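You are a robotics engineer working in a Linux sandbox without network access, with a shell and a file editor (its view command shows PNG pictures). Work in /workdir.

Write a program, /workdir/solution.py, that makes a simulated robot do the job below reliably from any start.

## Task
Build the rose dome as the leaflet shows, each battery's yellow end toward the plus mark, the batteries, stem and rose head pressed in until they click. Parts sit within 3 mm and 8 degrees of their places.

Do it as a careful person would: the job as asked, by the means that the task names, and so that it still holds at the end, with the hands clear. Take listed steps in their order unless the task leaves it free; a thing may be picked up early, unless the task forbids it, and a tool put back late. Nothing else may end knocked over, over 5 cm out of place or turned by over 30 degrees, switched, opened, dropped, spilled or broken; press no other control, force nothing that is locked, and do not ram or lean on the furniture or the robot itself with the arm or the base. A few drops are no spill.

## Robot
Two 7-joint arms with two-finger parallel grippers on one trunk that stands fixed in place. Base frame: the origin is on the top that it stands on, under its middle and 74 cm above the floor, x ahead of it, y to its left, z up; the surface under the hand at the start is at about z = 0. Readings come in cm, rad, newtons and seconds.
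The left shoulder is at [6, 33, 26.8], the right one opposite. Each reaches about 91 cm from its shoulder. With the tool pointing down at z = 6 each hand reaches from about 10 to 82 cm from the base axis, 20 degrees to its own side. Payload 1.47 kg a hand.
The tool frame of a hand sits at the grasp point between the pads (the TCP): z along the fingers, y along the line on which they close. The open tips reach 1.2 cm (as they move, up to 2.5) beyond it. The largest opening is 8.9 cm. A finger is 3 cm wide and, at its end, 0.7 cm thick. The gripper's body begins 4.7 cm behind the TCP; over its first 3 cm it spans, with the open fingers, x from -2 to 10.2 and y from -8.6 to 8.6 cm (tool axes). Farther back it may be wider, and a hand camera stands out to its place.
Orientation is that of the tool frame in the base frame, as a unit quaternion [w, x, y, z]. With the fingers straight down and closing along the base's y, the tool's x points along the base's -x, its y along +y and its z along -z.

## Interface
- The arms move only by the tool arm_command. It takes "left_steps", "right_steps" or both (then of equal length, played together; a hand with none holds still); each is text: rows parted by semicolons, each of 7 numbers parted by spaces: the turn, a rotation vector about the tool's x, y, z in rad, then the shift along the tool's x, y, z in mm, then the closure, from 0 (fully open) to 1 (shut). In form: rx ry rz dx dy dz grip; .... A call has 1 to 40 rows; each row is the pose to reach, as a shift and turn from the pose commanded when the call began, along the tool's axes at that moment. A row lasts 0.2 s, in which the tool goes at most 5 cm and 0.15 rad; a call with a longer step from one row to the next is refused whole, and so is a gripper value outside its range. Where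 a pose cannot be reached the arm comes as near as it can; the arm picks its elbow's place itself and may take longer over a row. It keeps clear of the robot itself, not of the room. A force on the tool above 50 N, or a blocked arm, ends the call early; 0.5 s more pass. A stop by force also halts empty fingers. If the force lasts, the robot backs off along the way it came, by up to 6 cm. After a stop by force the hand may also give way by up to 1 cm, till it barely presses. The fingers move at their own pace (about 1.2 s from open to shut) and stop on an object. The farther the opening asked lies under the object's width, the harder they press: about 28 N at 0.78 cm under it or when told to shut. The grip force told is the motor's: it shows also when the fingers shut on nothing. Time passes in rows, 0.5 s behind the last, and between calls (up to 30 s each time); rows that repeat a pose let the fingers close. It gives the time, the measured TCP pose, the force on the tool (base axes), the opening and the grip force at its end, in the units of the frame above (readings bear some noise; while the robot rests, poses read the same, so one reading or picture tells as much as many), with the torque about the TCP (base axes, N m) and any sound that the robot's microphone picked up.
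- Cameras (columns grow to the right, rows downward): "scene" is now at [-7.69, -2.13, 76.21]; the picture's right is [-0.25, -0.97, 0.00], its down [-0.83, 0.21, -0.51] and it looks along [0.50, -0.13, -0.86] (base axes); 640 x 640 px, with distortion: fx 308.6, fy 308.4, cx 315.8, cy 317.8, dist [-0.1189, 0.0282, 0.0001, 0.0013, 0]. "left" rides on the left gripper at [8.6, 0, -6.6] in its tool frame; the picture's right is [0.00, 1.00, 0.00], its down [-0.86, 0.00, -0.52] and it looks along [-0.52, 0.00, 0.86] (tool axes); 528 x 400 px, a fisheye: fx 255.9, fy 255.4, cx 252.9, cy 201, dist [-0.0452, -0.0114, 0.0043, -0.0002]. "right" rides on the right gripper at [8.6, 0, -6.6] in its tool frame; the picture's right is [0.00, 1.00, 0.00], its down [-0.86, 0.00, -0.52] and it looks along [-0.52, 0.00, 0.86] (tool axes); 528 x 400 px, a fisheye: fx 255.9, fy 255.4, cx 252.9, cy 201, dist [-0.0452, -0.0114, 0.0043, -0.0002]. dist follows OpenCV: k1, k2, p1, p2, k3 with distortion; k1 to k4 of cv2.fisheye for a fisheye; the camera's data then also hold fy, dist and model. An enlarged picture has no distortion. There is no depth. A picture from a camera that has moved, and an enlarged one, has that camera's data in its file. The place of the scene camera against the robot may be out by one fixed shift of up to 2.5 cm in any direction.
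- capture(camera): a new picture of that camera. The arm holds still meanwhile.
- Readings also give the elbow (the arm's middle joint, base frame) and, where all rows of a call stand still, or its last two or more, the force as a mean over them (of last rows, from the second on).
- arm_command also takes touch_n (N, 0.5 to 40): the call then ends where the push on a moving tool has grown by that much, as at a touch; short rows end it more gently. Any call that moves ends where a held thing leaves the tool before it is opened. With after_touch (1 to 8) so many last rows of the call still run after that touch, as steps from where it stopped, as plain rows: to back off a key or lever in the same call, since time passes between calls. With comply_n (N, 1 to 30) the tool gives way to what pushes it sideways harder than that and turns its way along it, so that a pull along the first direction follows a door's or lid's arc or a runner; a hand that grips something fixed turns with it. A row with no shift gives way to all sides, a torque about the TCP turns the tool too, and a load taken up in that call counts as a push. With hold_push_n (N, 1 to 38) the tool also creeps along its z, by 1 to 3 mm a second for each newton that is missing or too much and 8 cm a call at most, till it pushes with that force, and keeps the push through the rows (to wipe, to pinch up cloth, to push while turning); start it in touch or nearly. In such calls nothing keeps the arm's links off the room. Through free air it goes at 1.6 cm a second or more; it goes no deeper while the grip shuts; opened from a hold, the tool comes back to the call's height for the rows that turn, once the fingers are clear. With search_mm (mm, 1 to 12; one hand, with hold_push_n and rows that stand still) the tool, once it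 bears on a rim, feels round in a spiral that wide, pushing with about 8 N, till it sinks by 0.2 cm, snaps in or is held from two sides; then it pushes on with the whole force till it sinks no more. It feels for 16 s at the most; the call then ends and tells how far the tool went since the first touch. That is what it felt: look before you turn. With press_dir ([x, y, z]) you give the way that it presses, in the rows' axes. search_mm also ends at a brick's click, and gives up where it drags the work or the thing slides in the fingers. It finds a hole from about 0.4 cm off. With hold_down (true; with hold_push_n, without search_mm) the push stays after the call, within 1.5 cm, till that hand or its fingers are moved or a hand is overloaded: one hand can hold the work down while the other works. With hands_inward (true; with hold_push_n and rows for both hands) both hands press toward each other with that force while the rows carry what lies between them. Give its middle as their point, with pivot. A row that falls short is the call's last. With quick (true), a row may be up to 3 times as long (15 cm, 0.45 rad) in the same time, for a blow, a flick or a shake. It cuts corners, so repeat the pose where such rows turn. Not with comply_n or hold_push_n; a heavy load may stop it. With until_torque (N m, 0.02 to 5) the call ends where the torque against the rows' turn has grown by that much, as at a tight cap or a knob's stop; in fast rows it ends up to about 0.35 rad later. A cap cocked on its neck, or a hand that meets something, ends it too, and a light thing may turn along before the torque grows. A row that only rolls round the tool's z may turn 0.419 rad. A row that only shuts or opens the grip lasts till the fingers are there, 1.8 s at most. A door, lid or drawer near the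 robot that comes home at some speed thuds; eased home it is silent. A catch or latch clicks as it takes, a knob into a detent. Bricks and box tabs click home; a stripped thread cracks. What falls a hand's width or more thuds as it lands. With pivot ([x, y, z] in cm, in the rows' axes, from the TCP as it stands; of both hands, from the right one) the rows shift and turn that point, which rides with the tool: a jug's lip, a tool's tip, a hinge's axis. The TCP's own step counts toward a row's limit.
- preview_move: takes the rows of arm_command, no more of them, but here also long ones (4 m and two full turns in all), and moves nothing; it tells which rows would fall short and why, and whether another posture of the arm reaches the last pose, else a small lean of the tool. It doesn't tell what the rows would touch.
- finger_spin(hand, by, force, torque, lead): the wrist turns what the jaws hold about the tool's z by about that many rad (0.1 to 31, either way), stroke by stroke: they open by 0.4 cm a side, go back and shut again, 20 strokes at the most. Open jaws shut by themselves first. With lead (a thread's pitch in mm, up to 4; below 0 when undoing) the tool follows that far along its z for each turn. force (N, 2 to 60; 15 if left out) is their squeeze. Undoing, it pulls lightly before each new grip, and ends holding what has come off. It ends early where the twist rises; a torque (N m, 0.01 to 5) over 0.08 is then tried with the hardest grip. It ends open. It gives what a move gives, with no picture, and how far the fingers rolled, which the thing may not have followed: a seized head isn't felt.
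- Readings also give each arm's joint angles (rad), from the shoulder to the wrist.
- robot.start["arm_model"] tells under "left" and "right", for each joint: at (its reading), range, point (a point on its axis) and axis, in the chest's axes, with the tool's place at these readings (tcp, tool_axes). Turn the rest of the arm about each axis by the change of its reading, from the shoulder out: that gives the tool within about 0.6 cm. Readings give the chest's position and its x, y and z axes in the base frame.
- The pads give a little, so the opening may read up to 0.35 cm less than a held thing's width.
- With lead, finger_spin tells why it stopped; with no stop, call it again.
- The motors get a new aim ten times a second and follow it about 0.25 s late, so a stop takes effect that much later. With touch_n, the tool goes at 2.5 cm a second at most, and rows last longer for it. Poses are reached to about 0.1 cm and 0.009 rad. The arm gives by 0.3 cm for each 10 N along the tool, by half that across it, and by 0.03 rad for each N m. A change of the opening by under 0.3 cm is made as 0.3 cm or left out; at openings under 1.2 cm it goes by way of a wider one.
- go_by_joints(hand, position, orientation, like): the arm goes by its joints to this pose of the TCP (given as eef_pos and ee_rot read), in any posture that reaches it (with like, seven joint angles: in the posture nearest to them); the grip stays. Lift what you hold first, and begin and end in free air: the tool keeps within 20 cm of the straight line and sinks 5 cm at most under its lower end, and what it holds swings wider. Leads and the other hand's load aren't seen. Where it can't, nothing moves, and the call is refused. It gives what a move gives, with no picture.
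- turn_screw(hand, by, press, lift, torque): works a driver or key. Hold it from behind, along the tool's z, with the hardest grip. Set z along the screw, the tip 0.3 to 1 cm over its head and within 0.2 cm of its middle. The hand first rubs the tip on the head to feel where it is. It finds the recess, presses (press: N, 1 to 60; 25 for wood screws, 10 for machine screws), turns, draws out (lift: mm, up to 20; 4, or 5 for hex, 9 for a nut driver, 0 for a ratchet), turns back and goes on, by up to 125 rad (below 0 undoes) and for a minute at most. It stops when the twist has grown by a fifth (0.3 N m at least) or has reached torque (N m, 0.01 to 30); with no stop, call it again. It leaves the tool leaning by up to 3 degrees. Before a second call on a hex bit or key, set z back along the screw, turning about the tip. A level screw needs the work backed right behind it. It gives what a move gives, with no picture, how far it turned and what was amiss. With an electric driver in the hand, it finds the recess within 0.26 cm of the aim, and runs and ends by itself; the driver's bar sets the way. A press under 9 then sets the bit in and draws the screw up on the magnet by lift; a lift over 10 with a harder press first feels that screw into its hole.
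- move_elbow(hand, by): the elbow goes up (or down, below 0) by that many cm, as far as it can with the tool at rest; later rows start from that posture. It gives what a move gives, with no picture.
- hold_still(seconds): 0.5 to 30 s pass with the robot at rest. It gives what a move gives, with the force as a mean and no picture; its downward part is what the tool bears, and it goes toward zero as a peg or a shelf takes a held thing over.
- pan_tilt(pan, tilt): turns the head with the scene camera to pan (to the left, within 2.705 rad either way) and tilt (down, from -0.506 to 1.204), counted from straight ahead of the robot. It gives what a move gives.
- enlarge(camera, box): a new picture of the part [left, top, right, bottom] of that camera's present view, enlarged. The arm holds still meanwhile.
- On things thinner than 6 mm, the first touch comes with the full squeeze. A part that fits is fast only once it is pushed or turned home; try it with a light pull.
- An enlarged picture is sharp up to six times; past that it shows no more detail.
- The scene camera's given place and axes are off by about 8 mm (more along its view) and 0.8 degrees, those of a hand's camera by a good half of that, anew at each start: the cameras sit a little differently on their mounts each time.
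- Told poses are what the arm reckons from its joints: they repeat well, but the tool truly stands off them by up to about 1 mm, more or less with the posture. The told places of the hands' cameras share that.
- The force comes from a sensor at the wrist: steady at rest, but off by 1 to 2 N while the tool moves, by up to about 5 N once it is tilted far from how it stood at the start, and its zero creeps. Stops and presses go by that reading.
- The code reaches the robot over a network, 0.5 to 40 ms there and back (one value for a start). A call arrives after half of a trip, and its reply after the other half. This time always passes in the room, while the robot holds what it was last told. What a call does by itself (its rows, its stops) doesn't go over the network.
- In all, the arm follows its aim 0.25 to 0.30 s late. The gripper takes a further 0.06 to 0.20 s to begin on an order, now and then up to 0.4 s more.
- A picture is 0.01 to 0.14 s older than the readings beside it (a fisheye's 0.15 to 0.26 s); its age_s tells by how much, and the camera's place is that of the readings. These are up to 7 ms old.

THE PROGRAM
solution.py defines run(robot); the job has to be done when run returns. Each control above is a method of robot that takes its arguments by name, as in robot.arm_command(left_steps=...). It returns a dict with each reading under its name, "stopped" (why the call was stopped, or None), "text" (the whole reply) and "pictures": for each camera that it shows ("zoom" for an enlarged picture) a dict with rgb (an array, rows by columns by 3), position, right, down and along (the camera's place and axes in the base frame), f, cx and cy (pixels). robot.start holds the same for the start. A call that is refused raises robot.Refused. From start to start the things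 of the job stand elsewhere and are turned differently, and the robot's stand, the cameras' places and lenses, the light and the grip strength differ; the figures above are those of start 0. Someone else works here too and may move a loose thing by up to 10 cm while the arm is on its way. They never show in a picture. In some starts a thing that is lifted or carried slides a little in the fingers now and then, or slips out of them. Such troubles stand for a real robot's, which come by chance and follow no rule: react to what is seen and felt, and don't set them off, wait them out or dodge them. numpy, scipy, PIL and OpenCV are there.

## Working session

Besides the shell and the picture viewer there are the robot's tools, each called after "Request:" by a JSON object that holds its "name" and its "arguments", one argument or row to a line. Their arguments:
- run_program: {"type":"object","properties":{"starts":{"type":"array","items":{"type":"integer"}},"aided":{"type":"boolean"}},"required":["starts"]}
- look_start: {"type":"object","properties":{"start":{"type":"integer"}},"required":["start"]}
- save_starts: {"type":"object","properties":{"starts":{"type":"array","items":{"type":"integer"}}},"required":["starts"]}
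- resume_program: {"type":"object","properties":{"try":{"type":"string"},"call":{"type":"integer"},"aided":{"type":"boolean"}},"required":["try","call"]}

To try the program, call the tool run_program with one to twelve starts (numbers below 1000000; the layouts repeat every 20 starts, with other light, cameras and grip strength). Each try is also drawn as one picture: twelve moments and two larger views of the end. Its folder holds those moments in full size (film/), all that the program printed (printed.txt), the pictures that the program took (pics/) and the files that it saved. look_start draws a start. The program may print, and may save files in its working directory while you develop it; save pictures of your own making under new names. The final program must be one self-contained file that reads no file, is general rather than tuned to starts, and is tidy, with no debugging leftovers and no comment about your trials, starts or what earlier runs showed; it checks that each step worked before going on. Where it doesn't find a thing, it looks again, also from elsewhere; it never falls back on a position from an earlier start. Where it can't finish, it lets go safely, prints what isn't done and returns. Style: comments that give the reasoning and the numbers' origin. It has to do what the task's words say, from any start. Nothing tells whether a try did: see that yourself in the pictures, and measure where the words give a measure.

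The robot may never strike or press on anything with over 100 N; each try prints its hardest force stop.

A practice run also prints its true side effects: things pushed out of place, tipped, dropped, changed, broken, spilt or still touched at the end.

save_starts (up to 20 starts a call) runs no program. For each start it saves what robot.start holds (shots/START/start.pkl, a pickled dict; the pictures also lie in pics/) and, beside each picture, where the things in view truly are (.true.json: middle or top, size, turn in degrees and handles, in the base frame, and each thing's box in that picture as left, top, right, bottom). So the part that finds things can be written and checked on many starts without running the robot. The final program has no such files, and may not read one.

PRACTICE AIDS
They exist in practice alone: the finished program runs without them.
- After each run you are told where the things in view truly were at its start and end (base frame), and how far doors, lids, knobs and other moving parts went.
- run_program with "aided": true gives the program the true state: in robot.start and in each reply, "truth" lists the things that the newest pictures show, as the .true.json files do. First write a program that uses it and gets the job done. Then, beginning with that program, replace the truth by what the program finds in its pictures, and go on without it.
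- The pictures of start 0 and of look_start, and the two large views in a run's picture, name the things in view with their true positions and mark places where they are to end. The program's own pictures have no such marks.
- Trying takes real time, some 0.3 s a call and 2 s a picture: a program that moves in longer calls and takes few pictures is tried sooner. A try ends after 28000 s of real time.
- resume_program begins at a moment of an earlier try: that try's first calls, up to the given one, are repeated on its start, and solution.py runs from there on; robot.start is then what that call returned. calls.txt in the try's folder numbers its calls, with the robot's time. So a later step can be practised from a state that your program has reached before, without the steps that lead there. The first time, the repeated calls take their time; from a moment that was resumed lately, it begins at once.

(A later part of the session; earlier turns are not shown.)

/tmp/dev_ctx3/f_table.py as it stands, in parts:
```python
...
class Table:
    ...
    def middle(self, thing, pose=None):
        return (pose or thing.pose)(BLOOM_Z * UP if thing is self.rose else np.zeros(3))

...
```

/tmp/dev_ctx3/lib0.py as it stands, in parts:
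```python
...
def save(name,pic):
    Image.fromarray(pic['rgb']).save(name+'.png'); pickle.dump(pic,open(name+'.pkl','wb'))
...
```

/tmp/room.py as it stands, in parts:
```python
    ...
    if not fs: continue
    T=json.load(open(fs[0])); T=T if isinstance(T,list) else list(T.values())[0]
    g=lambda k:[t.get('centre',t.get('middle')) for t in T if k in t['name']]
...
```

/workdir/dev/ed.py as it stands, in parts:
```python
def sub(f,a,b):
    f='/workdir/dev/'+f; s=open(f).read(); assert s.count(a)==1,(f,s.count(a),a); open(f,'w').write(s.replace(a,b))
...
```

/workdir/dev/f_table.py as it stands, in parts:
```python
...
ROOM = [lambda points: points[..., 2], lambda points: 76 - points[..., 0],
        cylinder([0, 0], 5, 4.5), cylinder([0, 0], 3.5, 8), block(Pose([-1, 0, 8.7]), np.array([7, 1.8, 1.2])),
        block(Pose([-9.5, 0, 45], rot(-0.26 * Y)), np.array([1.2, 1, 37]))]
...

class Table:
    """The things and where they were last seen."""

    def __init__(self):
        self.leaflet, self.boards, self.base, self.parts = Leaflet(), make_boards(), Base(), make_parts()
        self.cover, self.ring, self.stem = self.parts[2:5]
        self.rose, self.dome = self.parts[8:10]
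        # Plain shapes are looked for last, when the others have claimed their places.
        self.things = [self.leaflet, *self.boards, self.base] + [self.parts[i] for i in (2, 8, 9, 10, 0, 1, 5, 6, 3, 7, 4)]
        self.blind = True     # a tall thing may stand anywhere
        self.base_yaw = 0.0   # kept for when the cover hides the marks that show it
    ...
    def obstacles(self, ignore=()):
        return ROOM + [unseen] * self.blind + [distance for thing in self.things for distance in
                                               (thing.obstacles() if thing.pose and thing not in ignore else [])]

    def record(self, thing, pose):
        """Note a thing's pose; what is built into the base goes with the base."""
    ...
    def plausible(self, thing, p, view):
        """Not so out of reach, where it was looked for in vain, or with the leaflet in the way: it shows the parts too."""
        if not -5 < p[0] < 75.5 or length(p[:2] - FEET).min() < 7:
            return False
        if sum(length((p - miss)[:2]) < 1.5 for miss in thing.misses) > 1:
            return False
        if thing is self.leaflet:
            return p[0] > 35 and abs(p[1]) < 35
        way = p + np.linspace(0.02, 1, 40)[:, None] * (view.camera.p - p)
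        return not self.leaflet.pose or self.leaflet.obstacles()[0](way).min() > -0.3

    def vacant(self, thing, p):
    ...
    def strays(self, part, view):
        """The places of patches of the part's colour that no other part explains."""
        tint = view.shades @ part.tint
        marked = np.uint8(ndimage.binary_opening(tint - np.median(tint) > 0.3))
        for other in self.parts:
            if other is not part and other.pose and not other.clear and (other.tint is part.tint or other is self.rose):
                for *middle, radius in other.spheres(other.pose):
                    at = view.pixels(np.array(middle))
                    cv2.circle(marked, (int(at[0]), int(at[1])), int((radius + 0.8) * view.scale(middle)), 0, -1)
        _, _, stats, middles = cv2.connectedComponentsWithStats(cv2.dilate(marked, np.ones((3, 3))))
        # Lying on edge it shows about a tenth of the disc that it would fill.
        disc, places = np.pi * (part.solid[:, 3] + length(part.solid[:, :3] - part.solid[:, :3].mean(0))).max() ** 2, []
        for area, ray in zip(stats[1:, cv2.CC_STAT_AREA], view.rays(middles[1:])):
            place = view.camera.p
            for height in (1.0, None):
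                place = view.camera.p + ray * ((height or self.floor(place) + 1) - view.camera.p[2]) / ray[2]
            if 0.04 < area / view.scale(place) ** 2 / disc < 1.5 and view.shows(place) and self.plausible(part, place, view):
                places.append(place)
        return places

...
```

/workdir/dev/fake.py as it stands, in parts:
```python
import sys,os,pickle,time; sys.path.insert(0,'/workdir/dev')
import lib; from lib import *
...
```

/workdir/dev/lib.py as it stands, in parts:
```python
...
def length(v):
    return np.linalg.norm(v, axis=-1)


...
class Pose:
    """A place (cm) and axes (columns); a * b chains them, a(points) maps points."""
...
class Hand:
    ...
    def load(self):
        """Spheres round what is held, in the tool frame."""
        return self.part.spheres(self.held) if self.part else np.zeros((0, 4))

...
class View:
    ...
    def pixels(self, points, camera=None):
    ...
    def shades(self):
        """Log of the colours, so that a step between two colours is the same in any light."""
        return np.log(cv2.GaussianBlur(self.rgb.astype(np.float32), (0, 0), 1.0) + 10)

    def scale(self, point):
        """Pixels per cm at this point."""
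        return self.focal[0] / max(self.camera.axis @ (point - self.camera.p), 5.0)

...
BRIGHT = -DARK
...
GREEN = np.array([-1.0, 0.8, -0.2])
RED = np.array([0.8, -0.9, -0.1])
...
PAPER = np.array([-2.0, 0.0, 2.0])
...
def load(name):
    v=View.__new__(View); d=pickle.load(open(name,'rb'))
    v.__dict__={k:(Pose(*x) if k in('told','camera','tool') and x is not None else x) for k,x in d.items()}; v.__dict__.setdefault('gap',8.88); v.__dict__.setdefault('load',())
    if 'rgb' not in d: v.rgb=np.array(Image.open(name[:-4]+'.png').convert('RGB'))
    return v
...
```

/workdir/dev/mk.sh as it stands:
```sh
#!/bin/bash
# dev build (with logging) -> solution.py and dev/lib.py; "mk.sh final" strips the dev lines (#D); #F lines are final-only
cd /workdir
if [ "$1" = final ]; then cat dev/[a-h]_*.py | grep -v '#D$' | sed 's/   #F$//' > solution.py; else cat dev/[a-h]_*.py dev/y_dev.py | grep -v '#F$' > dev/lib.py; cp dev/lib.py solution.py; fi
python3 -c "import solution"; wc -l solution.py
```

```bash
cd /workdir; sed -i "s/list(T.values())\[0\]/T['things']/" /tmp/room.py; rm -f /tmp/m.png; python3 /tmp/room.py
```

```text
0 leaflet [63.3, -15.8] foam [(68.0, -45.0), (68.8, -54.2)] parts y-L -42..47 far []
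1 leaflet [63.9, 8.1] foam [] parts y-L -41..39 far [(57.7, 36)]
2 leaflet [65.9, 1.1] foam [] parts y-L -34..49 far []
3 leaflet [68.2, -4.4] foam [] parts y-L -19..61 far [(64.5, 36)]
4 leaflet [62.0, -17.4] foam [(68.0, -38.4), (68.8, -47.6)] parts y-L -34..62 far []
5 leaflet [60.7, -2.0] foam [] parts y-L -34..44 far []
6 leaflet [60.4, -12.4] foam [] parts y-L -38..47 far [(61.0, 42)]
7 leaflet [66.3, -3.3] foam [] parts y-L -37..39 far []
8 leaflet [58.4, 0.0] foam [] parts y-L -33..43 far []
9 leaflet [66.6, -6.9] foam [] parts y-L -36..44 far []
10 leaflet [66.6, 10.2] foam [] parts y-L -30..44 far [(57.6, 41), (57.6, 35)]
11 leaflet [67.8, -7.0] foam [] parts y-L -36..49 far [(60.4, 37)]
12 leaflet [67.5, -9.4] foam [] parts y-L -34..48 far []
13 leaflet [66.6, -2.3] foam [] parts y-L -36..44 far [(63.7, 34)]
14 leaflet [60.3, 6.1] foam [] parts y-L -35..45 far []
15 leaflet [66.2, 6.7] foam [] parts y-L -36..41 far [(55.0, -36), (54.8, 41)]
16 leaflet [60.7, -2.0] foam [] parts y-L -35..42 far []
17 leaflet [68.0, -9.7] foam [] parts y-L -46..44 far [(60.9, 36)]
18 leaflet [64.1, -1.1] foam [] parts y-L -33..46 far []
19 leaflet [66.1, 15.6] foam [] parts y-L -35..37 far []
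```

View /tmp/m.png

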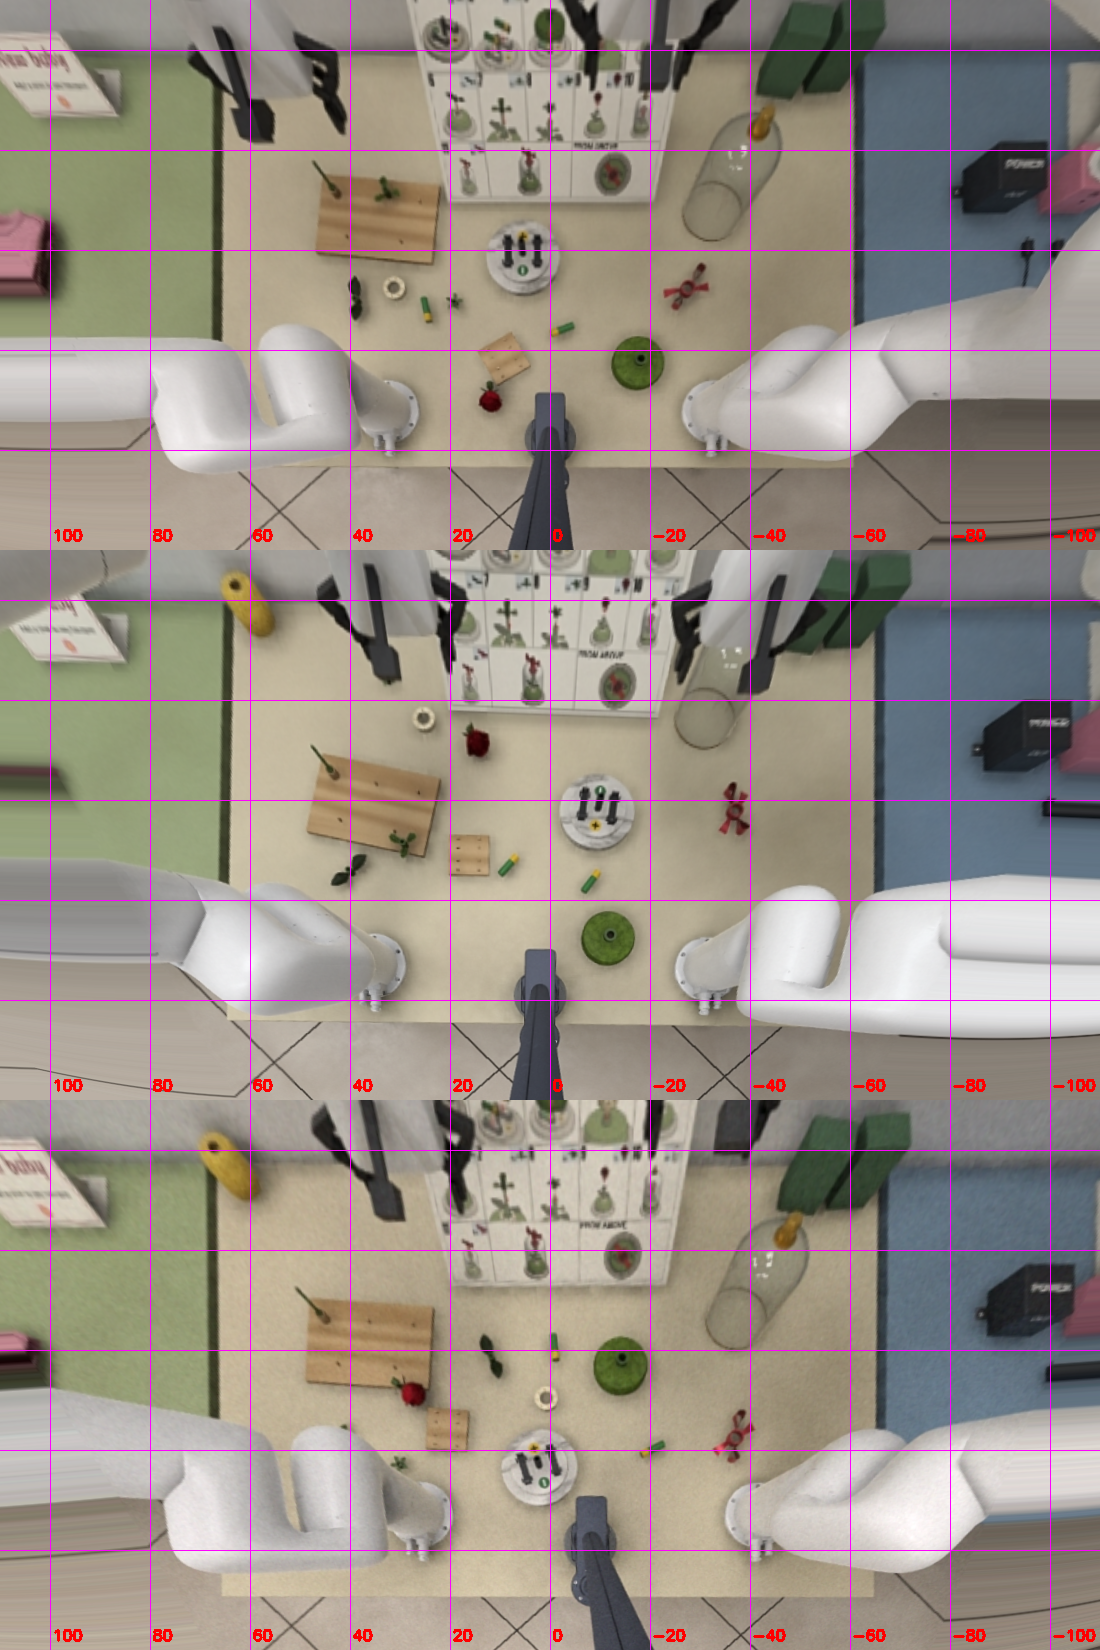

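```bash
cd /workdir
ls runs | tail -4; for d in runs/048*; do echo $d; grep -E "^(=====|TROUBLE|TRUE|size up|turned over|tipped|STOP|TRAVEL|SLIP|DROPPED|plan|closed|lowered)" $d/log.txt | cut -c1-170 | grep -v "score 0.[012]" | head -75; done
```

```text
047_start138
047_start139
048_start1008
048_start1113
runs/048_start1008
===== bow 116.6
plan bow 20 [(1.4, 'l', -0.0, 0.65), (1.9, 'l', -0.22, 0.69), (2.1, 'l', -0.0, 0.65)]
plan bow 20 [(1.1, 'l', -0.0, 0.65), (1.7, 'l', -0.22, 0.69), (1.9, 'l', -0.0, 0.65)]
closed 2.2 8.2 off [0.01 0.02 0.04] F [0.2 0.2 0.4]
DROPPED bow [ 32.54 -14.83  16.5 ] [ 1.19  0.23 -0.  ]
size up bow [ 28.45 -23.36   2.58] tilt 143 score 0.43
TRUE bow ([28.5, -22.7, 1.4], 144)
plan bow 14 [(0.9, 'r', -1.1, 2.62), (1.6, 'l', -1.1, 2.62), (3.5, 'l', -0.8, 2.68)]
TROUBLE Trouble('the fingers met something on their way down')
plan bow 14 [(3.3, 'r', -1.1, 2.49), (3.5, 'l', -0.8, 2.56), (3.7, 'l', 1.4, 2.2)]
TROUBLE Trouble('the fingers met something on their way down')
plan bow 14 [(3.5, 'l', -0.8, 2.44), (3.7, 'l', 1.4, 2.08), (3.8, 'r', 1.4, 2.08)]
TROUBLE Trouble('the fingers met something on their way down')
===== sepal star 275.1
plan sepal star 72 [(2.4, 'r', 0.22, 0.67), (2.5, 'r', 0.22, 0.67), (2.6, 'r', -0.0, 0.64)]
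plan sepal star 72 [(2.1, 'r', 0.22, 0.67), (2.2, 'r', -0.0, 0.64), (2.2, 'r', -0.0, 0.64)]
closed 3.46 27.8 off [ 0.01  0.01 -0.02] F [ 0.  -0.3  0. ]
DROPPED sepal star [28.24 17.43 11.83] [ 0.47 -0.22  0.  ]
size up sepal star [21.21 26.    1.02] tilt 174 score 0.47
TRUE sepal star ([21.2, 25.7, 0.5], 178)
plan sepal star 18 [(7.4, 'r', -0.4, 0.62), (8.1, 'r', -0.55, 0.63), (8.2, 'r', -0.4, 0.7)]
closed 1.37 27.8 off [0.09 0.05 0.09] F [ 0.6 -0.5  2.4]
lowered [-0.04  0.05  0.39] F [-0.3 -0.2  0.9] M [-0.01, 0.02, 0.08] 1.37 3
turned over 99.9704009206249 [ 29.96 -44.95   2.14]
size up sepal star [ 29.88 -43.5    1.18] tilt 176 score 0.51
TRUE sepal star ([30.0, -43.6, 0.5], 178)
plan sepal star 15 [(6.1, 'r', -0.55, 0.9), (6.5, 'r', -0.4, 0.83), (6.8, 'r', -0.55, 0.83)]
closed 1.25 28.0 off [0.09 0.   0.08] F [ 0.5 -0.3  1.9]
SLIP sepal star [ 37.98 -48.31   7.64] 0.0 20.6 stopped in row 21 (right hand): the held thing left the tool; the commanded pose is now the measured one
TROUBLE Lost('the sepal star has slipped out of the fingers')
size up sepal star [ 42.34 -42.67  -0.12] tilt 2 score 0.54
TRUE sepal star ([42.2, -42.6, 0.6], 0)
TROUBLE none: RECOVERED sepal star
===== leaf trio 486.2
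plan leaf trio 10 [(3.8, 'r', -0.42, 0.75), (4.0, 'r', 0.42, 0.75), (7.3, 'l', -0.6, 0.75)]
plan leaf trio 10 [(4.0, 'r', -0.42, 0.75), (4.1, 'r', 0.42, 0.75), (7.3, 'l', -0.6, 0.75)]
closed 5.02 27.1 off [0.02 0.   0.01] F [-0.2 -0.6 -0.1]
DROPPED leaf trio [27.63 17.36 16.46] [-1.16 -0.6  -0.  ]
TRAVEL STOPPED right stopped (right hand): the force on the tool passed its limit at 63 N (the readings are from after the stop); the commanded pose is now the measured o
TRAVEL STOPPED right stopped (right hand): the force on the tool passed its limit at 61 N (the readings are from after the stop); the commanded pose is now the measured o
TRAVEL STOPPED right stopped (right hand): the force on the tool passed its limit at 81 N (the readings are from after the stop); the commanded pose is now the measured o
TRAVEL STOPPED right stopped (right hand): the force on the tool passed its limit at 107 N (the readings are from after the stop); the commanded pose is now the measured 
size up leaf trio [28.65 39.6  -0.06] tilt 3 score 0.37
TRUE leaf trio ([11.9, 23.9, 0.9], 180)
plan leaf trio 8 [(5.8, 'l', 0.42, 0.46), (7.9, 'l', 0.22, 0.32), (8.0, 'l', 0.6, 0.58)]
closed 2.39 27.7 off [ 0.02 -0.03 -0.  ] F [ 0.1 -0.2  0.6]
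TROUBLE Traceback (most recent call last):
===== light ring 2221.9
plan light ring 57 [(2.6, 'r', -0.0, 0.66), (2.6, 'r', -0.0, 0.66), (2.7, 'r', 0.22, 0.69)]
plan light ring 57 [(2.3, 'r', -0.0, 0.66), (2.4, 'r', -0.0, 0.66), (2.5, 'r', -0.0, 0.66)]
closed 4.56 27.2 off [-0.02  0.03  0.  ] F [ 0.2 -0.1 -0.8]
DROPPED light ring [27.59 17.48 11.76] [-0.79  0.18  0.  ]
size up light ring [33.72 23.66  1.09] tilt 180 score 0.70
TRUE light ring None
plan light ring 37 [(7.3, 'r', -0.4, 0.58), (7.4, 'r', -0.4, 0.58), (7.5, 'r', -0.4, 0.58)]
closed 4.26 27.0 off [0.   0.07 0.01] F [ 0.2  0.3 -0.8]
lowered [ 0.06  0.16 -0.09] F [-0.4  0.   1.3] M [0.04, 0.11, 0.07] 4.26 3
turned over 99.5091712943149 [ 30.06 -47.33   2.25]
TRUE light ring ([30.1, -47.2, 2.1], 90)
TROUBLE Trouble('the light ring is nowhere to be seen')
TRUE light ring ([30.1, -47.2, 2.1], 90)
TROUBLE Trouble('the light ring is nowhere to be seen')
TRUE light ring ([30.1, -47.2, 2.1], 90)
TROUBLE Trouble('the light ring is nowhere to be seen')
runs/048_start1113
===== light ring 115.8
plan light ring 20 [(2.4, 'r', 0.22, 0.69), (3.3, 'r', 0.22, 0.69), (3.8, 'r', -0.22, 0.69)]
plan light ring 18 [(2.8, 'r', 0.22, 0.69), (3.1, 'r', 0.22, 0.69), (3.5, 'r', -0.22, 0.69)]
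closed 4.55 27.2 off [ 0.02 -0.   -0.03] F [ 0.  -0.6  0.5]
DROPPED light ring [50.01 24.95 16.38] [-0.84  0.02 -0.  ]
size up light ring [57.49 34.12  1.03] tilt 180 score 0.77
TRUE light ring ([57.6, 34.0, 0.6], 180)
plan light ring 13 [(9.4, 'l', 0.85, 0.51), (9.8, 'l', 0.85, 0.5), (9.9, 'l', 0.85, 0.5)]
closed 4.53 27.7 off [0.03 0.01 0.12] F [-1.2 -0.5  3.9]
lowered [-0.04 -0.04  0.11] F [-0.6 -0.2  0.1] M [0.01, -0.02, -0.01] 4.44 3
turned over 99.66971666689645 [39.97  4.97  2.4 ]
TRUE light ring ([39.7, 4.8, 2.1], 90)
TROUBLE Trouble('the light ring is nowhere to be seen')
TRUE light ring ([39.7, 4.8, 2.1], 90)
TROUBLE Trouble('the light ring is nowhere to be seen')
TRUE light ring ([39.7, 4.8, 2.1], 90)
TROUBLE Trouble('the light ring is nowhere to be seen')
===== bow 2411.6
plan bow 10 [(3.5, 'r', -0.0, 0.65), (3.8, 'r', 0.22, 0.69), (4.7, 'r', -0.0, 0.65)]
plan bow 10 [(3.2, 'r', -0.0, 0.65), (3.5, 'r', 0.22, 0.69), (4.2, 'r', -0.0, 0.65)]
closed 2.16 11.1 off [-0.01  0.01 -0.02] F [0.1 0.2 0.7]
DROPPED bow [ 34.7  -37.72  14.75] [-0.78 -0.43 -0.  ]
size up bow [ 31.8  -34.21   0.03] tilt 1 score 0.68
TRUE bow ([31.7, -34.3, 1.4], 0)
plan bow 20 [(3.2, 'l', -0.22, 0.7), (3.5, 'l', 0.22, 0.7), (4.9, 'r', -0.0, 0.66)]
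plan bow 20 [(2.4, 'l', -0.22, 0.69), (3.0, 'l', 0.22, 0.69), (4.3, 'l', -0.42, 0.7)]
closed 2.21 9.2 off [-0.01 -0.03  0.02] F [-0.2  0.3  1.1]
DROPPED bow [ 32.66 -35.02  13.88] [-1.21 -0.03 -0.  ]
size up bow [ 39.04 -34.06   2.53] tilt 144 score 0.56
TRUE bow ([38.6, -34.9, 1.4], 144)
plan bow 8 [(2.2, 'r', -1.1, 2.56), (4.6, 'r', -0.8, 2.63), (5.2, 'r', 1.4, 2.27)]
closed 2.28 10.5 off [0.03 0.04 0.2 ] F [0.3 0.7 6.3]
lowered [-0.04  0.08  0.13] F [0.1 0.2 0. ] M [-0.08, -0.02, -0.08] 2.23 3
turned over 59.607895311270354 [ 39.97 -47.42   3.22]
size up bow [ 43.08 -43.55   2.52] tilt 143 score 0.52
TRUE bow ([42.6, -44.3, 1.4], 144)
plan bow 7 [(1.6, 'r', -1.1, 2.55), (3.9, 'r', -0.8, 2.62), (4.4, 'r', 1.4, 2.26)]
closed 2.21 9.1 off [0.05 0.04 0.19] F [0.3 0.2 0.8]
lowered [-0.02  0.02 -0.12] F [-0.4  0.2  0.3] M [-0.09, 0.0, -0.06] 2.23 3
turned over 59.926408312335056 [ 39.98 -44.98   2.96]
size up bow [ 42.7  -37.56   2.54] tilt 144 score 0.52
TRUE bow ([42.4, -38.4, 1.4], 144)
plan bow 7 [(1.2, 'r', -1.1, 2.58), (3.2, 'r', -0.8, 2.65), (4.8, 'r', 1.4, 2.29)]
closed 2.23 7.5 off [ 0.13 -0.04  0.25] F [ 2.7 -0.8  4.1]
lowered [0.   0.02 0.16] F [-0.2  0.1  0. ] M [-0.11, -0.02, -0.09] 2.23 3
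turned over 59.75196107884756 [ 42.51 -47.48   3.26]
size up bow [ 45.98 -41.35   2.53] tilt 144 score 0.51
TRUE bow ([45.6, -42.2, 1.4], 144)
plan bow 4 [(1.0, 'r', -1.1, 2.58), (3.3, 'r', 1.4, 2.29), (4.2, 'r', -0.8, 2.64)]
closed 2.21 10.5 off [ 0.1  -0.13  0.24] F [ 1.  -1.2  6. ]
lowered [0.1  0.04 0.5 ] F [ 0.3  0.3 -0.4] M [-0.05, 0.01, -0.04] 2.21 3
turned over 59.67124767749192 [ 40.11 -44.96   3.6 ]
size up bow [ 41.92 -48.93   0.02] tilt 1 score 0.70
TRUE bow ([41.9, -49.0, 1.4], 0)
TROUBLE none: RECOVERED bow
===== stem 2794.0
plan stem 48 [(1.9, 'l', -0.0, 0.97), (1.9, 'l', -0.0, 0.99), (1.9, 'l', -0.0, 0.98)]
plan stem 47 [(1.7, 'l', -0.0, 1.07), (1.7, 'l', -0.0, 1.06), (1.7, 'l', -0.0, 1.06)]
closed 0.6 27.2 off [-0.01  0.02  0.03] F [0.  0.4 1.7]
DROPPED stem [ 35.59 -30.59  10.03] [-0.12 -0.86 -0.  ]
size up stem [ 41.22 -14.67   2.53] tilt 90 score 0.37
TRUE stem ([52.8, -13.4, 0.5], 94)
plan stem 0 []
plan stem 0 []
plan stem 0 []
plan stem 0 []
plan stem 0 []
plan stem 0 []
TROUBLE Trouble('no hand has room to take it and build it in')
plan stem 0 []
plan stem 0 []
plan stem 0 []
plan stem 0 []
plan stem 0 []
plan stem 0 []
```

```bash
cd /workdir; grep -n -A14 "turned over 99.669" runs/048_start1113/log.txt | cut -c1-200;  grep -n -A14 "turned over 99.509" runs/048_start1008/log.txt | cut -c1-200; grep -n -B3 -A12 "no hand has room to tip" runs/048_start1113/log.txt | cut -c1-200 | head -60
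```

```text
37:turned over 99.66971666689645 [39.97  4.97  2.4 ]
38-FIND light ring
39-  [010_find cpu 34]
40-places []
41-  [011_find cpu 35]
42-places []
43-  [012_find cpu 35]
44-places []
45-  [013_find cpu 36]
46-places []
47-  [014_find cpu 36]
48-places []
49-  [015_find cpu 36]
50-places [[ 59.18 -30.33   1.  ]
51- [ 56.88 -29.79   1.  ]
509:turned over 99.5091712943149 [ 30.06 -47.33   2.25]
510-FIND light ring
511-  [081_find cpu 1084]
512-places [[ 51.76 -23.51   1.  ]
513- [ 51.5  -26.53   1.  ]
514- [ 48.63 -26.45   1.  ]]
515-  rest 0 0 0.03 tilt 3
516-  rest 180 0 0.04 tilt 177
517-  rest 90 0 0.08 tilt 89
518-  rest 25 90 0.02 tilt 23
519-  rest 25 -90 0.03 tilt 29
520-  rest 25 0 0.03 tilt 27
521-  [082_rest_ring cpu 1110]
522-size up light ring [ 44.02 -26.64   1.22] tilt 177 score 0.04
523-  rest 0 0 0.02 tilt 4
773-  [153_rest_pair cpu 1034]
774-size up leaf pair [ 23.88 -44.23   0.69] tilt 72 score 0.63
775-TRUE leaf pair ([23.9, -45.2, 1.0], 71)
776:TROUBLE Trouble('no hand has room to tip it upright')
777-FIND leaf pair
778-  [154_find cpu 1035]
779-places [[ 72.67 -50.21   1.  ]
780- [ 38.44 -67.81   1.  ]
781- [ 58.79 -23.08   1.  ]
782- [ 24.31 -45.44   1.  ]
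783- [ 51.77 -13.68   1.  ]
784- [ 40.06 -11.9    3.4 ]
785- [ 37.23  -9.21   3.4 ]]
786-  rest 0 0 0.14 tilt 4
787-  rest 180 0 0.18 tilt 179
788-  rest 71 0.0 0.60 tilt 72
789-  [155_rest_pair cpu 1048]
790-size up leaf pair [ 23.88 -44.24   0.72] tilt 72 score 0.60
791-TRUE leaf pair ([23.9, -45.2, 1.0], 71)
792:TROUBLE Trouble('no hand has room to tip it upright')
793-END 3193.2
```

```bash
cd /workdir; cat > /tmp/ringv.py <<'E'
import sys,glob
sys.path.insert(0,'/workdir/dev')
from lib import *
rows=[]
for d,k,p in (('048_start1113','010',(39.7,4.8,2.1)),('048_start1008','081',(30.1,-47.2,2.1))):
    v=load(glob.glob(f'runs/{d}/v{k}_find0.pkl')[0]); u=v.pixels(np.array(p)).astype(int)
    b=v.shades@BRIGHT; b=b-cv2.medianBlur(np.uint8(np.clip((b-3)*80,0,255)),61)/80.-3
    w=v.shades@PAPER; w=w-cv2.medianBlur(np.uint8(np.clip((w+2)*60,0,255)),61)/60.+2
    g=lambda a:np.repeat(np.uint8(np.clip(128+400*a,0,255))[...,None],3,2)
    c=lambda im:cv2.resize(im[u[1]-40:u[1]+40,u[0]-40:u[0]+40],(400,400),interpolation=cv2.INTER_CUBIC)
    rows.append(np.hstack([cv2.resize(v.rgb,(400,400)),c(v.rgb),c(g(b)),c(g(w))]))
    print(v.rgb.shape,v.scale(np.array(p)))
Image.fromarray(np.vstack(rows)).save('/tmp/m.png')
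E
python3 /tmp/ringv.py
```

```text
(528, 528, 3) 6.492878766747854
(528, 528, 3) 6.354998659239635
```

View /tmp/m.png

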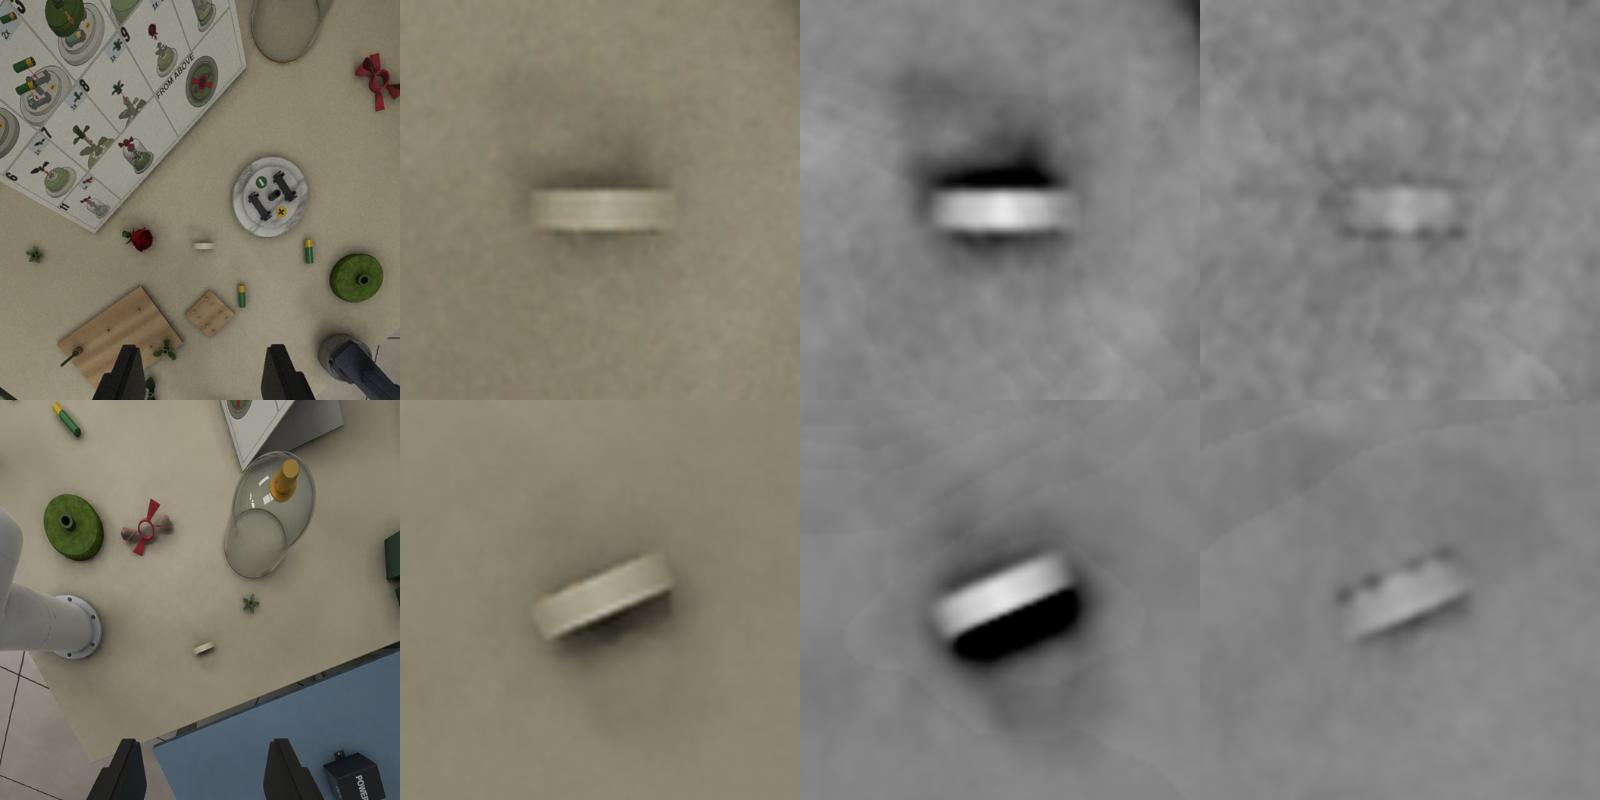

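```bash
cd /workdir; cat /tmp/str.py; cat dev/fake.py; cat dev/ed.py; ls runs | grep 038
```

```text
import sys,glob,pickle
sys.path.insert(0,'/workdir/dev')
from lib import *
for f in sorted(glob.glob('/workdir/runs/038_start*/t0*.pkl')):
    t,poses=pickle.load(open(f,'rb')); nm=t['name'].split()[-1]
    T=Table(); P={p.name.split()[-1]:p for p in T.parts}; part=P[nm]
    things=T.things
    gone=len(things)-len(poses)
    done=[P[k] for k in ('ring','pair','trio','star','bow','stem','head','cover')]; done=done[:done.index(part)]
    if gone!=len(done): continue
    for x,p in zip([x for x in things if x not in done],poses): x.pose=p and Pose(*p)
    part.pose=None
    v=load(sorted(glob.glob(f[:-8]+'v'+f[-7:-4]+'_drop*.pkl'))[0]); c=np.array(t['centre'])
    pl=sorted(T.strays(part,v),key=lambda p:length((p-c)[:2]))
    print(f[23:-4],nm,t['tilt'],len(pl),[round(float(length((p-c)[:2])),1) for p in pl[:5]])
import sys,os,pickle,time; sys.path.insert(0,'/workdir/dev')
import lib; from lib import *
from truth import truth
class Fake:
    class Refused(Exception): pass
    def __init__(s,n):
        s.start=pickle.load(open(f'/workdir/shots/{n}/start.pkl','rb')); s.state={k:v for k,v in s.start.items() if k not in('pictures','arm_model')}; s.calls=0; s.joint=0; s.least=(9,)
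    def put(s,h,q,pose):
        x,y,z,w=Rotation.from_matrix(pose.R).as_quat(); s.state=dict(s.state); s.state.update({h.name+'_joint angles':list(q),h.name+'_eef_pos':list(pose.p),h.name+'_ee_rot':[w,x,y,z],'stopped':None,'heard':None})
    def hand(s,n): return s.job.hands[n=='right']
    def go_by_joints(s,hand,position,orientation,like):
        w,x,y,z=orientation; s.put(s.hand(hand),like,Pose(position,Rotation.from_quat([x,y,z,w]).as_matrix())); s.joint+=1; return s.state
    def arm_command(s,left_steps=None,right_steps=None,**o):
        h=s.hand('left' if left_steps else 'right'); q=h.q[None]; s.calls+=1
        for r in (left_steps or right_steps).split(';'):
            v=np.array(r.split(),float); P=h.aim*Pose(v[3:6]/10,rot(v[:3])); q,ok=h.chain.solve(P.p[None],P.R[None],q,6)
        s.put(h,q[0],P if ok[0] else h.chain.pose(q[0])); g=FULL_GAP*(1-v[6])
        s.state[h.name+'_finger_force']=5
        if 'touch_n' in o and h.part: s.put(h,q[0],P.shifted(.8*UP)); s.state['stopped']='touch as much as was asked'
        s.state[h.name+'_finger_gap']=np.mean(s.part.widths) if s.part and abs(g-s.part.squeeze)<.01 else g
        return s.state
def setup(n):
    r=Fake(n); j=Job(r); r.job=j; r.part=None; bats=[0,1]
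    for t in truth(n):
        nm=t['name'].split()[-1]; c=np.array(t['centre']); y=np.radians(t['yaw']); z=t['foot_top_z'][0]
        if nm=='block': continue
        th=j.parts[bats.pop(0)] if nm=='battery' else next(x for x in j.things if x.name.split()[-1]==nm)
        if nm=='trio': c=c-.55*heading(y)
        if nm=='leaflet': c=c-9.65*heading(y+np.pi/2); y+=np.pi/2
        th.pose=upright(at_height(c,z),y)
        if nm=='head': th.pose=ROSE[n](j)
    return r,j
V=lambda n:[load(f'/workdir/sv/{n}/w{k}.pkl') for k in range(7)]
def rose(n):
    def f(j):
        t=next(t for t in truth(n) if t['name'].endswith('head')); c=np.array(t['centre']); vs=V(n); v=min([v for v in vs if v.shows(c)],key=lambda v:length((v.camera.p-c)[:2]))
        j.rose.pose=None; assert j.spot(j.rose,[v],c,5); P=j.rose.pose; d=heading(bearing(P.axis))*np.sin(np.radians(t['tilt']))+UP*np.cos(np.radians(t['tilt']))
        return j.rose.lying(c-3.15*d,c+1.05*d)
    return f
ROSE={n:rose(n) for n in range(20)}
if __name__=='__main__':
  Hand.shot=lambda s,p,r:type('V',(),{})(); Job.refresh=lambda s,*v:[]; Job.gauge_base=lambda s,*v:None; Job.gauge_held=lambda s,h:None; lib.show=lambda *a:None
  Job.lower=lambda s,h,p:h.glide(p*h.held.inverse()) or True
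  tk=Job.take
  def take(s,p,e): s.robot.part=p; return tk(s,p,e)
  Job.take=take
  Thing.gauge=Rose.gauge=Part.gauge_built=Rose.gauge_built=lambda s,v,g:(g,1.0); Job.press=lambda s,h,c:setattr(s,"clicks",s.clicks+1) or True
  for n in map(int,sys.argv[1:]):
    lib._log[0]=open(f'/tmp/fake{n}.txt','w'); r,j=setup(n); t0=time.time(); out=[]
    for t in j.things:
        if t.pose is None and t not in j.boards: out.append('no '+t.name); v=V(n); j.spot(t,v)
    for h in j.hands: h.follow([Pose(at_height(h.aim.p,38),h.aim.R)])
    j.blind=False
    for p in j.parts:
        log('=====',p.name)
        try: j.build_in(p); out.append([h for h in j.hands if h.pose.p[0]>0][0].name[0])
        except Trouble as e:
            out.append(f'[{p.name}: {e}]'); 
            for h in j.hands: h.part=None
            p.seat=j.free_seats(p)[0]; p.pose=j.base.pose*p.seat
            for h in j.hands:
                if h.pose.p[2]<28: h.follow([h.aim.shifted(8*UP)])
    print(n,'%.0fs'%(time.time()-t0),r.joint,r.calls,*out,flush=True)
def sub(f,a,b):
    f='/workdir/dev/'+f; s=open(f).read(); assert s.count(a)==1,(f,s.count(a),a); open(f,'w').write(s.replace(a,b))
def cut(f,a,b,new):
    f='/workdir/dev/'+f; s=open(f).read(); i=s.index(a); j=s.index(b,i+1) if b else len(s); open(f,'w').write(s[:i]+new+s[j:])
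038_start1003
038_start1007
038_start1008
038_start1013
038_start1016
038_start83
038_start85
038_start87
038_start88
038_start93
```

```bash
cd /workdir; cp -r dev dev_bak_048; cat > /tmp/e1.py <<'E'
import sys; sys.path.insert(0,'dev')
from ed import *
sub('f_table.py','''class Table:
    """The things and where they were last seen."""
''','''def clutter(leaflet_y, points):
    """The table is 128 cm wide, with the leaflet near its middle. Other things stand in its far corners and on desks beside it."""
    x, y, z = points[..., 0], points[..., 1] - leaflet_y, points[..., 2]
    return np.minimum(np.maximum(72 - np.abs(y - 4), z - 22), np.maximum.reduce([63.5 - x, 44 - np.abs(y - 10), z - 12]))


class Table:
    """The things and where they were last seen."""
''')
sub('f_table.py','''        return ROOM + [unseen] * self.blind + [distance for thing in self.things for distance in
                                               (thing.obstacles() if thing.pose and thing not in ignore else [])]
''','''        known = [thing for thing in self.things if thing.pose and thing not in ignore]
        return (ROOM + [partial(clutter, self.leaflet.last_place[1])] + [unseen] * self.blind
                + [distance for thing in known for distance in thing.obstacles()])
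''')
sub('f_table.py','''            return p[0] > 35 and abs(p[1]) < 35
''','''            return p[0] > 35 and abs(p[1]) < 35
        if abs(p[1] - self.leaflet.last_place[1] - 4) > 66 or clutter(self.leaflet.last_place[1], p) < 0.5:
            return False
''')
sub('f_table.py','''        marked = np.uint8(ndimage.binary_opening(tint - np.median(tint) > 0.3))
        for other in self.parts:
            if other is not part and other.pose and not other.clear and (other.tint is part.tint or other is self.rose):
''','''        table = cv2.resize(ndimage.median_filter(tint[4::8, 4::8], 17), tint.shape[::-1])   # the light is uneven
        marked = np.uint8(ndimage.binary_opening(tint - table > 0.3))
        for other in self.parts:
            if other is not part and other.pose and not other.clear and (other.tint is part.tint or other is self.rose):
''')
E
python3 /tmp/e1.py; dev/mk.sh; cat > /tmp/str2.py <<'E'
import sys,glob,pickle
sys.path.insert(0,'/workdir/dev')
from lib import *
H=lambda c,k:k*(c-c.mean())
sets={'old':(GREEN,RED,BRIGHT),'hue1':(H(GREEN,1),H(RED,1),3*BRIGHT),'hue1.5':(H(GREEN,1.5),H(RED,1),2.5*BRIGHT),'mix':(GREEN+[.08]*3,H(RED,1),4*BRIGHT)}
for f in sorted(glob.glob('/workdir/runs/038_start*/t0*.pkl')):
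  t,poses=pickle.load(open(f,'rb')); nm=t['name'].split()[-1]; out=[]
  for key,(g,r,b) in sets.items():
    T=Table(); P={p.name.split()[-1]:p for p in T.parts}; part=P[nm]
    for p in T.parts: p.tint=g if p.tint is GREEN else r if p.tint is RED else b
    things=T.things
    gone=len(things)-len(poses)
    done=[P[k] for k in ('ring','pair','trio','star','bow','stem','head','cover')]; done=done[:done.index(part)]
    if gone!=len(done): break
    for x,p in zip([x for x in things if x not in done],poses): T.record(x,p and Pose(*p))
    part.pose=None
    v=load(sorted(glob.glob(f[:-8]+'v'+f[-7:-4]+'_drop*.pkl'))[0]); c=np.array(t['centre'])
    pl=sorted(T.strays(part,v),key=lambda p:length((p-c)[:2]))
    out.append('%s %d/%.1f'%(key,len(pl),length((pl[0]-c)[:2]) if pl else -1))
  if out: print(f[23:-4],nm,t['tilt'],*out,sep='  ')
E
python3 /tmp/str2.py
```

```text
2480 solution.py
1007/t007  ring  0  old 8/31.0  hue1 11/0.5  hue1.5 8/1.0  mix 12/0.3
1007/t010  pair  71  old 10/0.6  hue1 0/-1.0  hue1.5 2/55.9  mix 2/0.0
1007/t013  trio  0  old 4/0.6  hue1 0/-1.0  hue1.5 3/1.2  mix 2/0.6
1007/t016  star  0  old 9/0.3  hue1 0/-1.0  hue1.5 5/0.3  mix 4/0.3
1007/t019  bow  144  old 3/0.7  hue1 2/0.7  hue1.5 2/0.7  mix 2/0.7
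1007/t022  stem  94  old 7/0.5  hue1 0/-1.0  hue1.5 1/45.3  mix 3/13.4
1007/t025  head  77  old 1/0.9  hue1 1/0.9  hue1.5 1/0.9  mix 1/0.9
1007/t028  cover  0  old 4/0.4  hue1 0/-1.0  hue1.5 1/0.4  mix 2/0.4
1008/t007  ring  90  old 4/23.6  hue1 13/0.8  hue1.5 13/0.8  mix 15/0.8
1008/t010  pair  71  old 5/0.1  hue1 0/-1.0  hue1.5 1/48.8  mix 0/-1.0
1008/t013  trio  0  old 5/0.5  hue1 0/-1.0  hue1.5 3/1.4  mix 1/0.6
1008/t016  star  178  old 7/0.5  hue1 1/60.1  hue1.5 4/21.6  mix 4/0.2
1008/t019  bow  0  old 1/0.2  hue1 1/0.2  hue1.5 1/0.2  mix 1/0.2
1008/t022  stem  94  old 5/0.5  hue1 0/-1.0  hue1.5 0/-1.0  mix 0/-1.0
1013/t008  ring  0  old 0/-1.0  hue1 2/0.3  hue1.5 1/0.4  mix 3/0.3
1013/t011  pair  178  old 4/0.2  hue1 0/-1.0  hue1.5 0/-1.0  mix 2/1.6
1013/t014  trio  0  old 6/54.6  hue1 0/-1.0  hue1.5 4/1.5  mix 2/1.5
1013/t017  star  178  old 3/0.2  hue1 0/-1.0  hue1.5 6/12.8  mix 3/0.1
1013/t020  bow  0  old 5/0.3  hue1 1/0.4  hue1.5 1/0.4  mix 1/0.4
1016/t008  ring  0  old 5/32.0  hue1 8/0.7  hue1.5 11/1.7  mix 7/0.2
1016/t011  pair  178  old 5/0.2  hue1 0/-1.0  hue1.5 0/-1.0  mix 1/0.2
1016/t014  trio  0  old 4/0.6  hue1 0/-1.0  hue1.5 3/0.9  mix 1/0.6
1016/t017  star  178  old 4/0.3  hue1 0/-1.0  hue1.5 2/7.1  mix 2/0.2
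```

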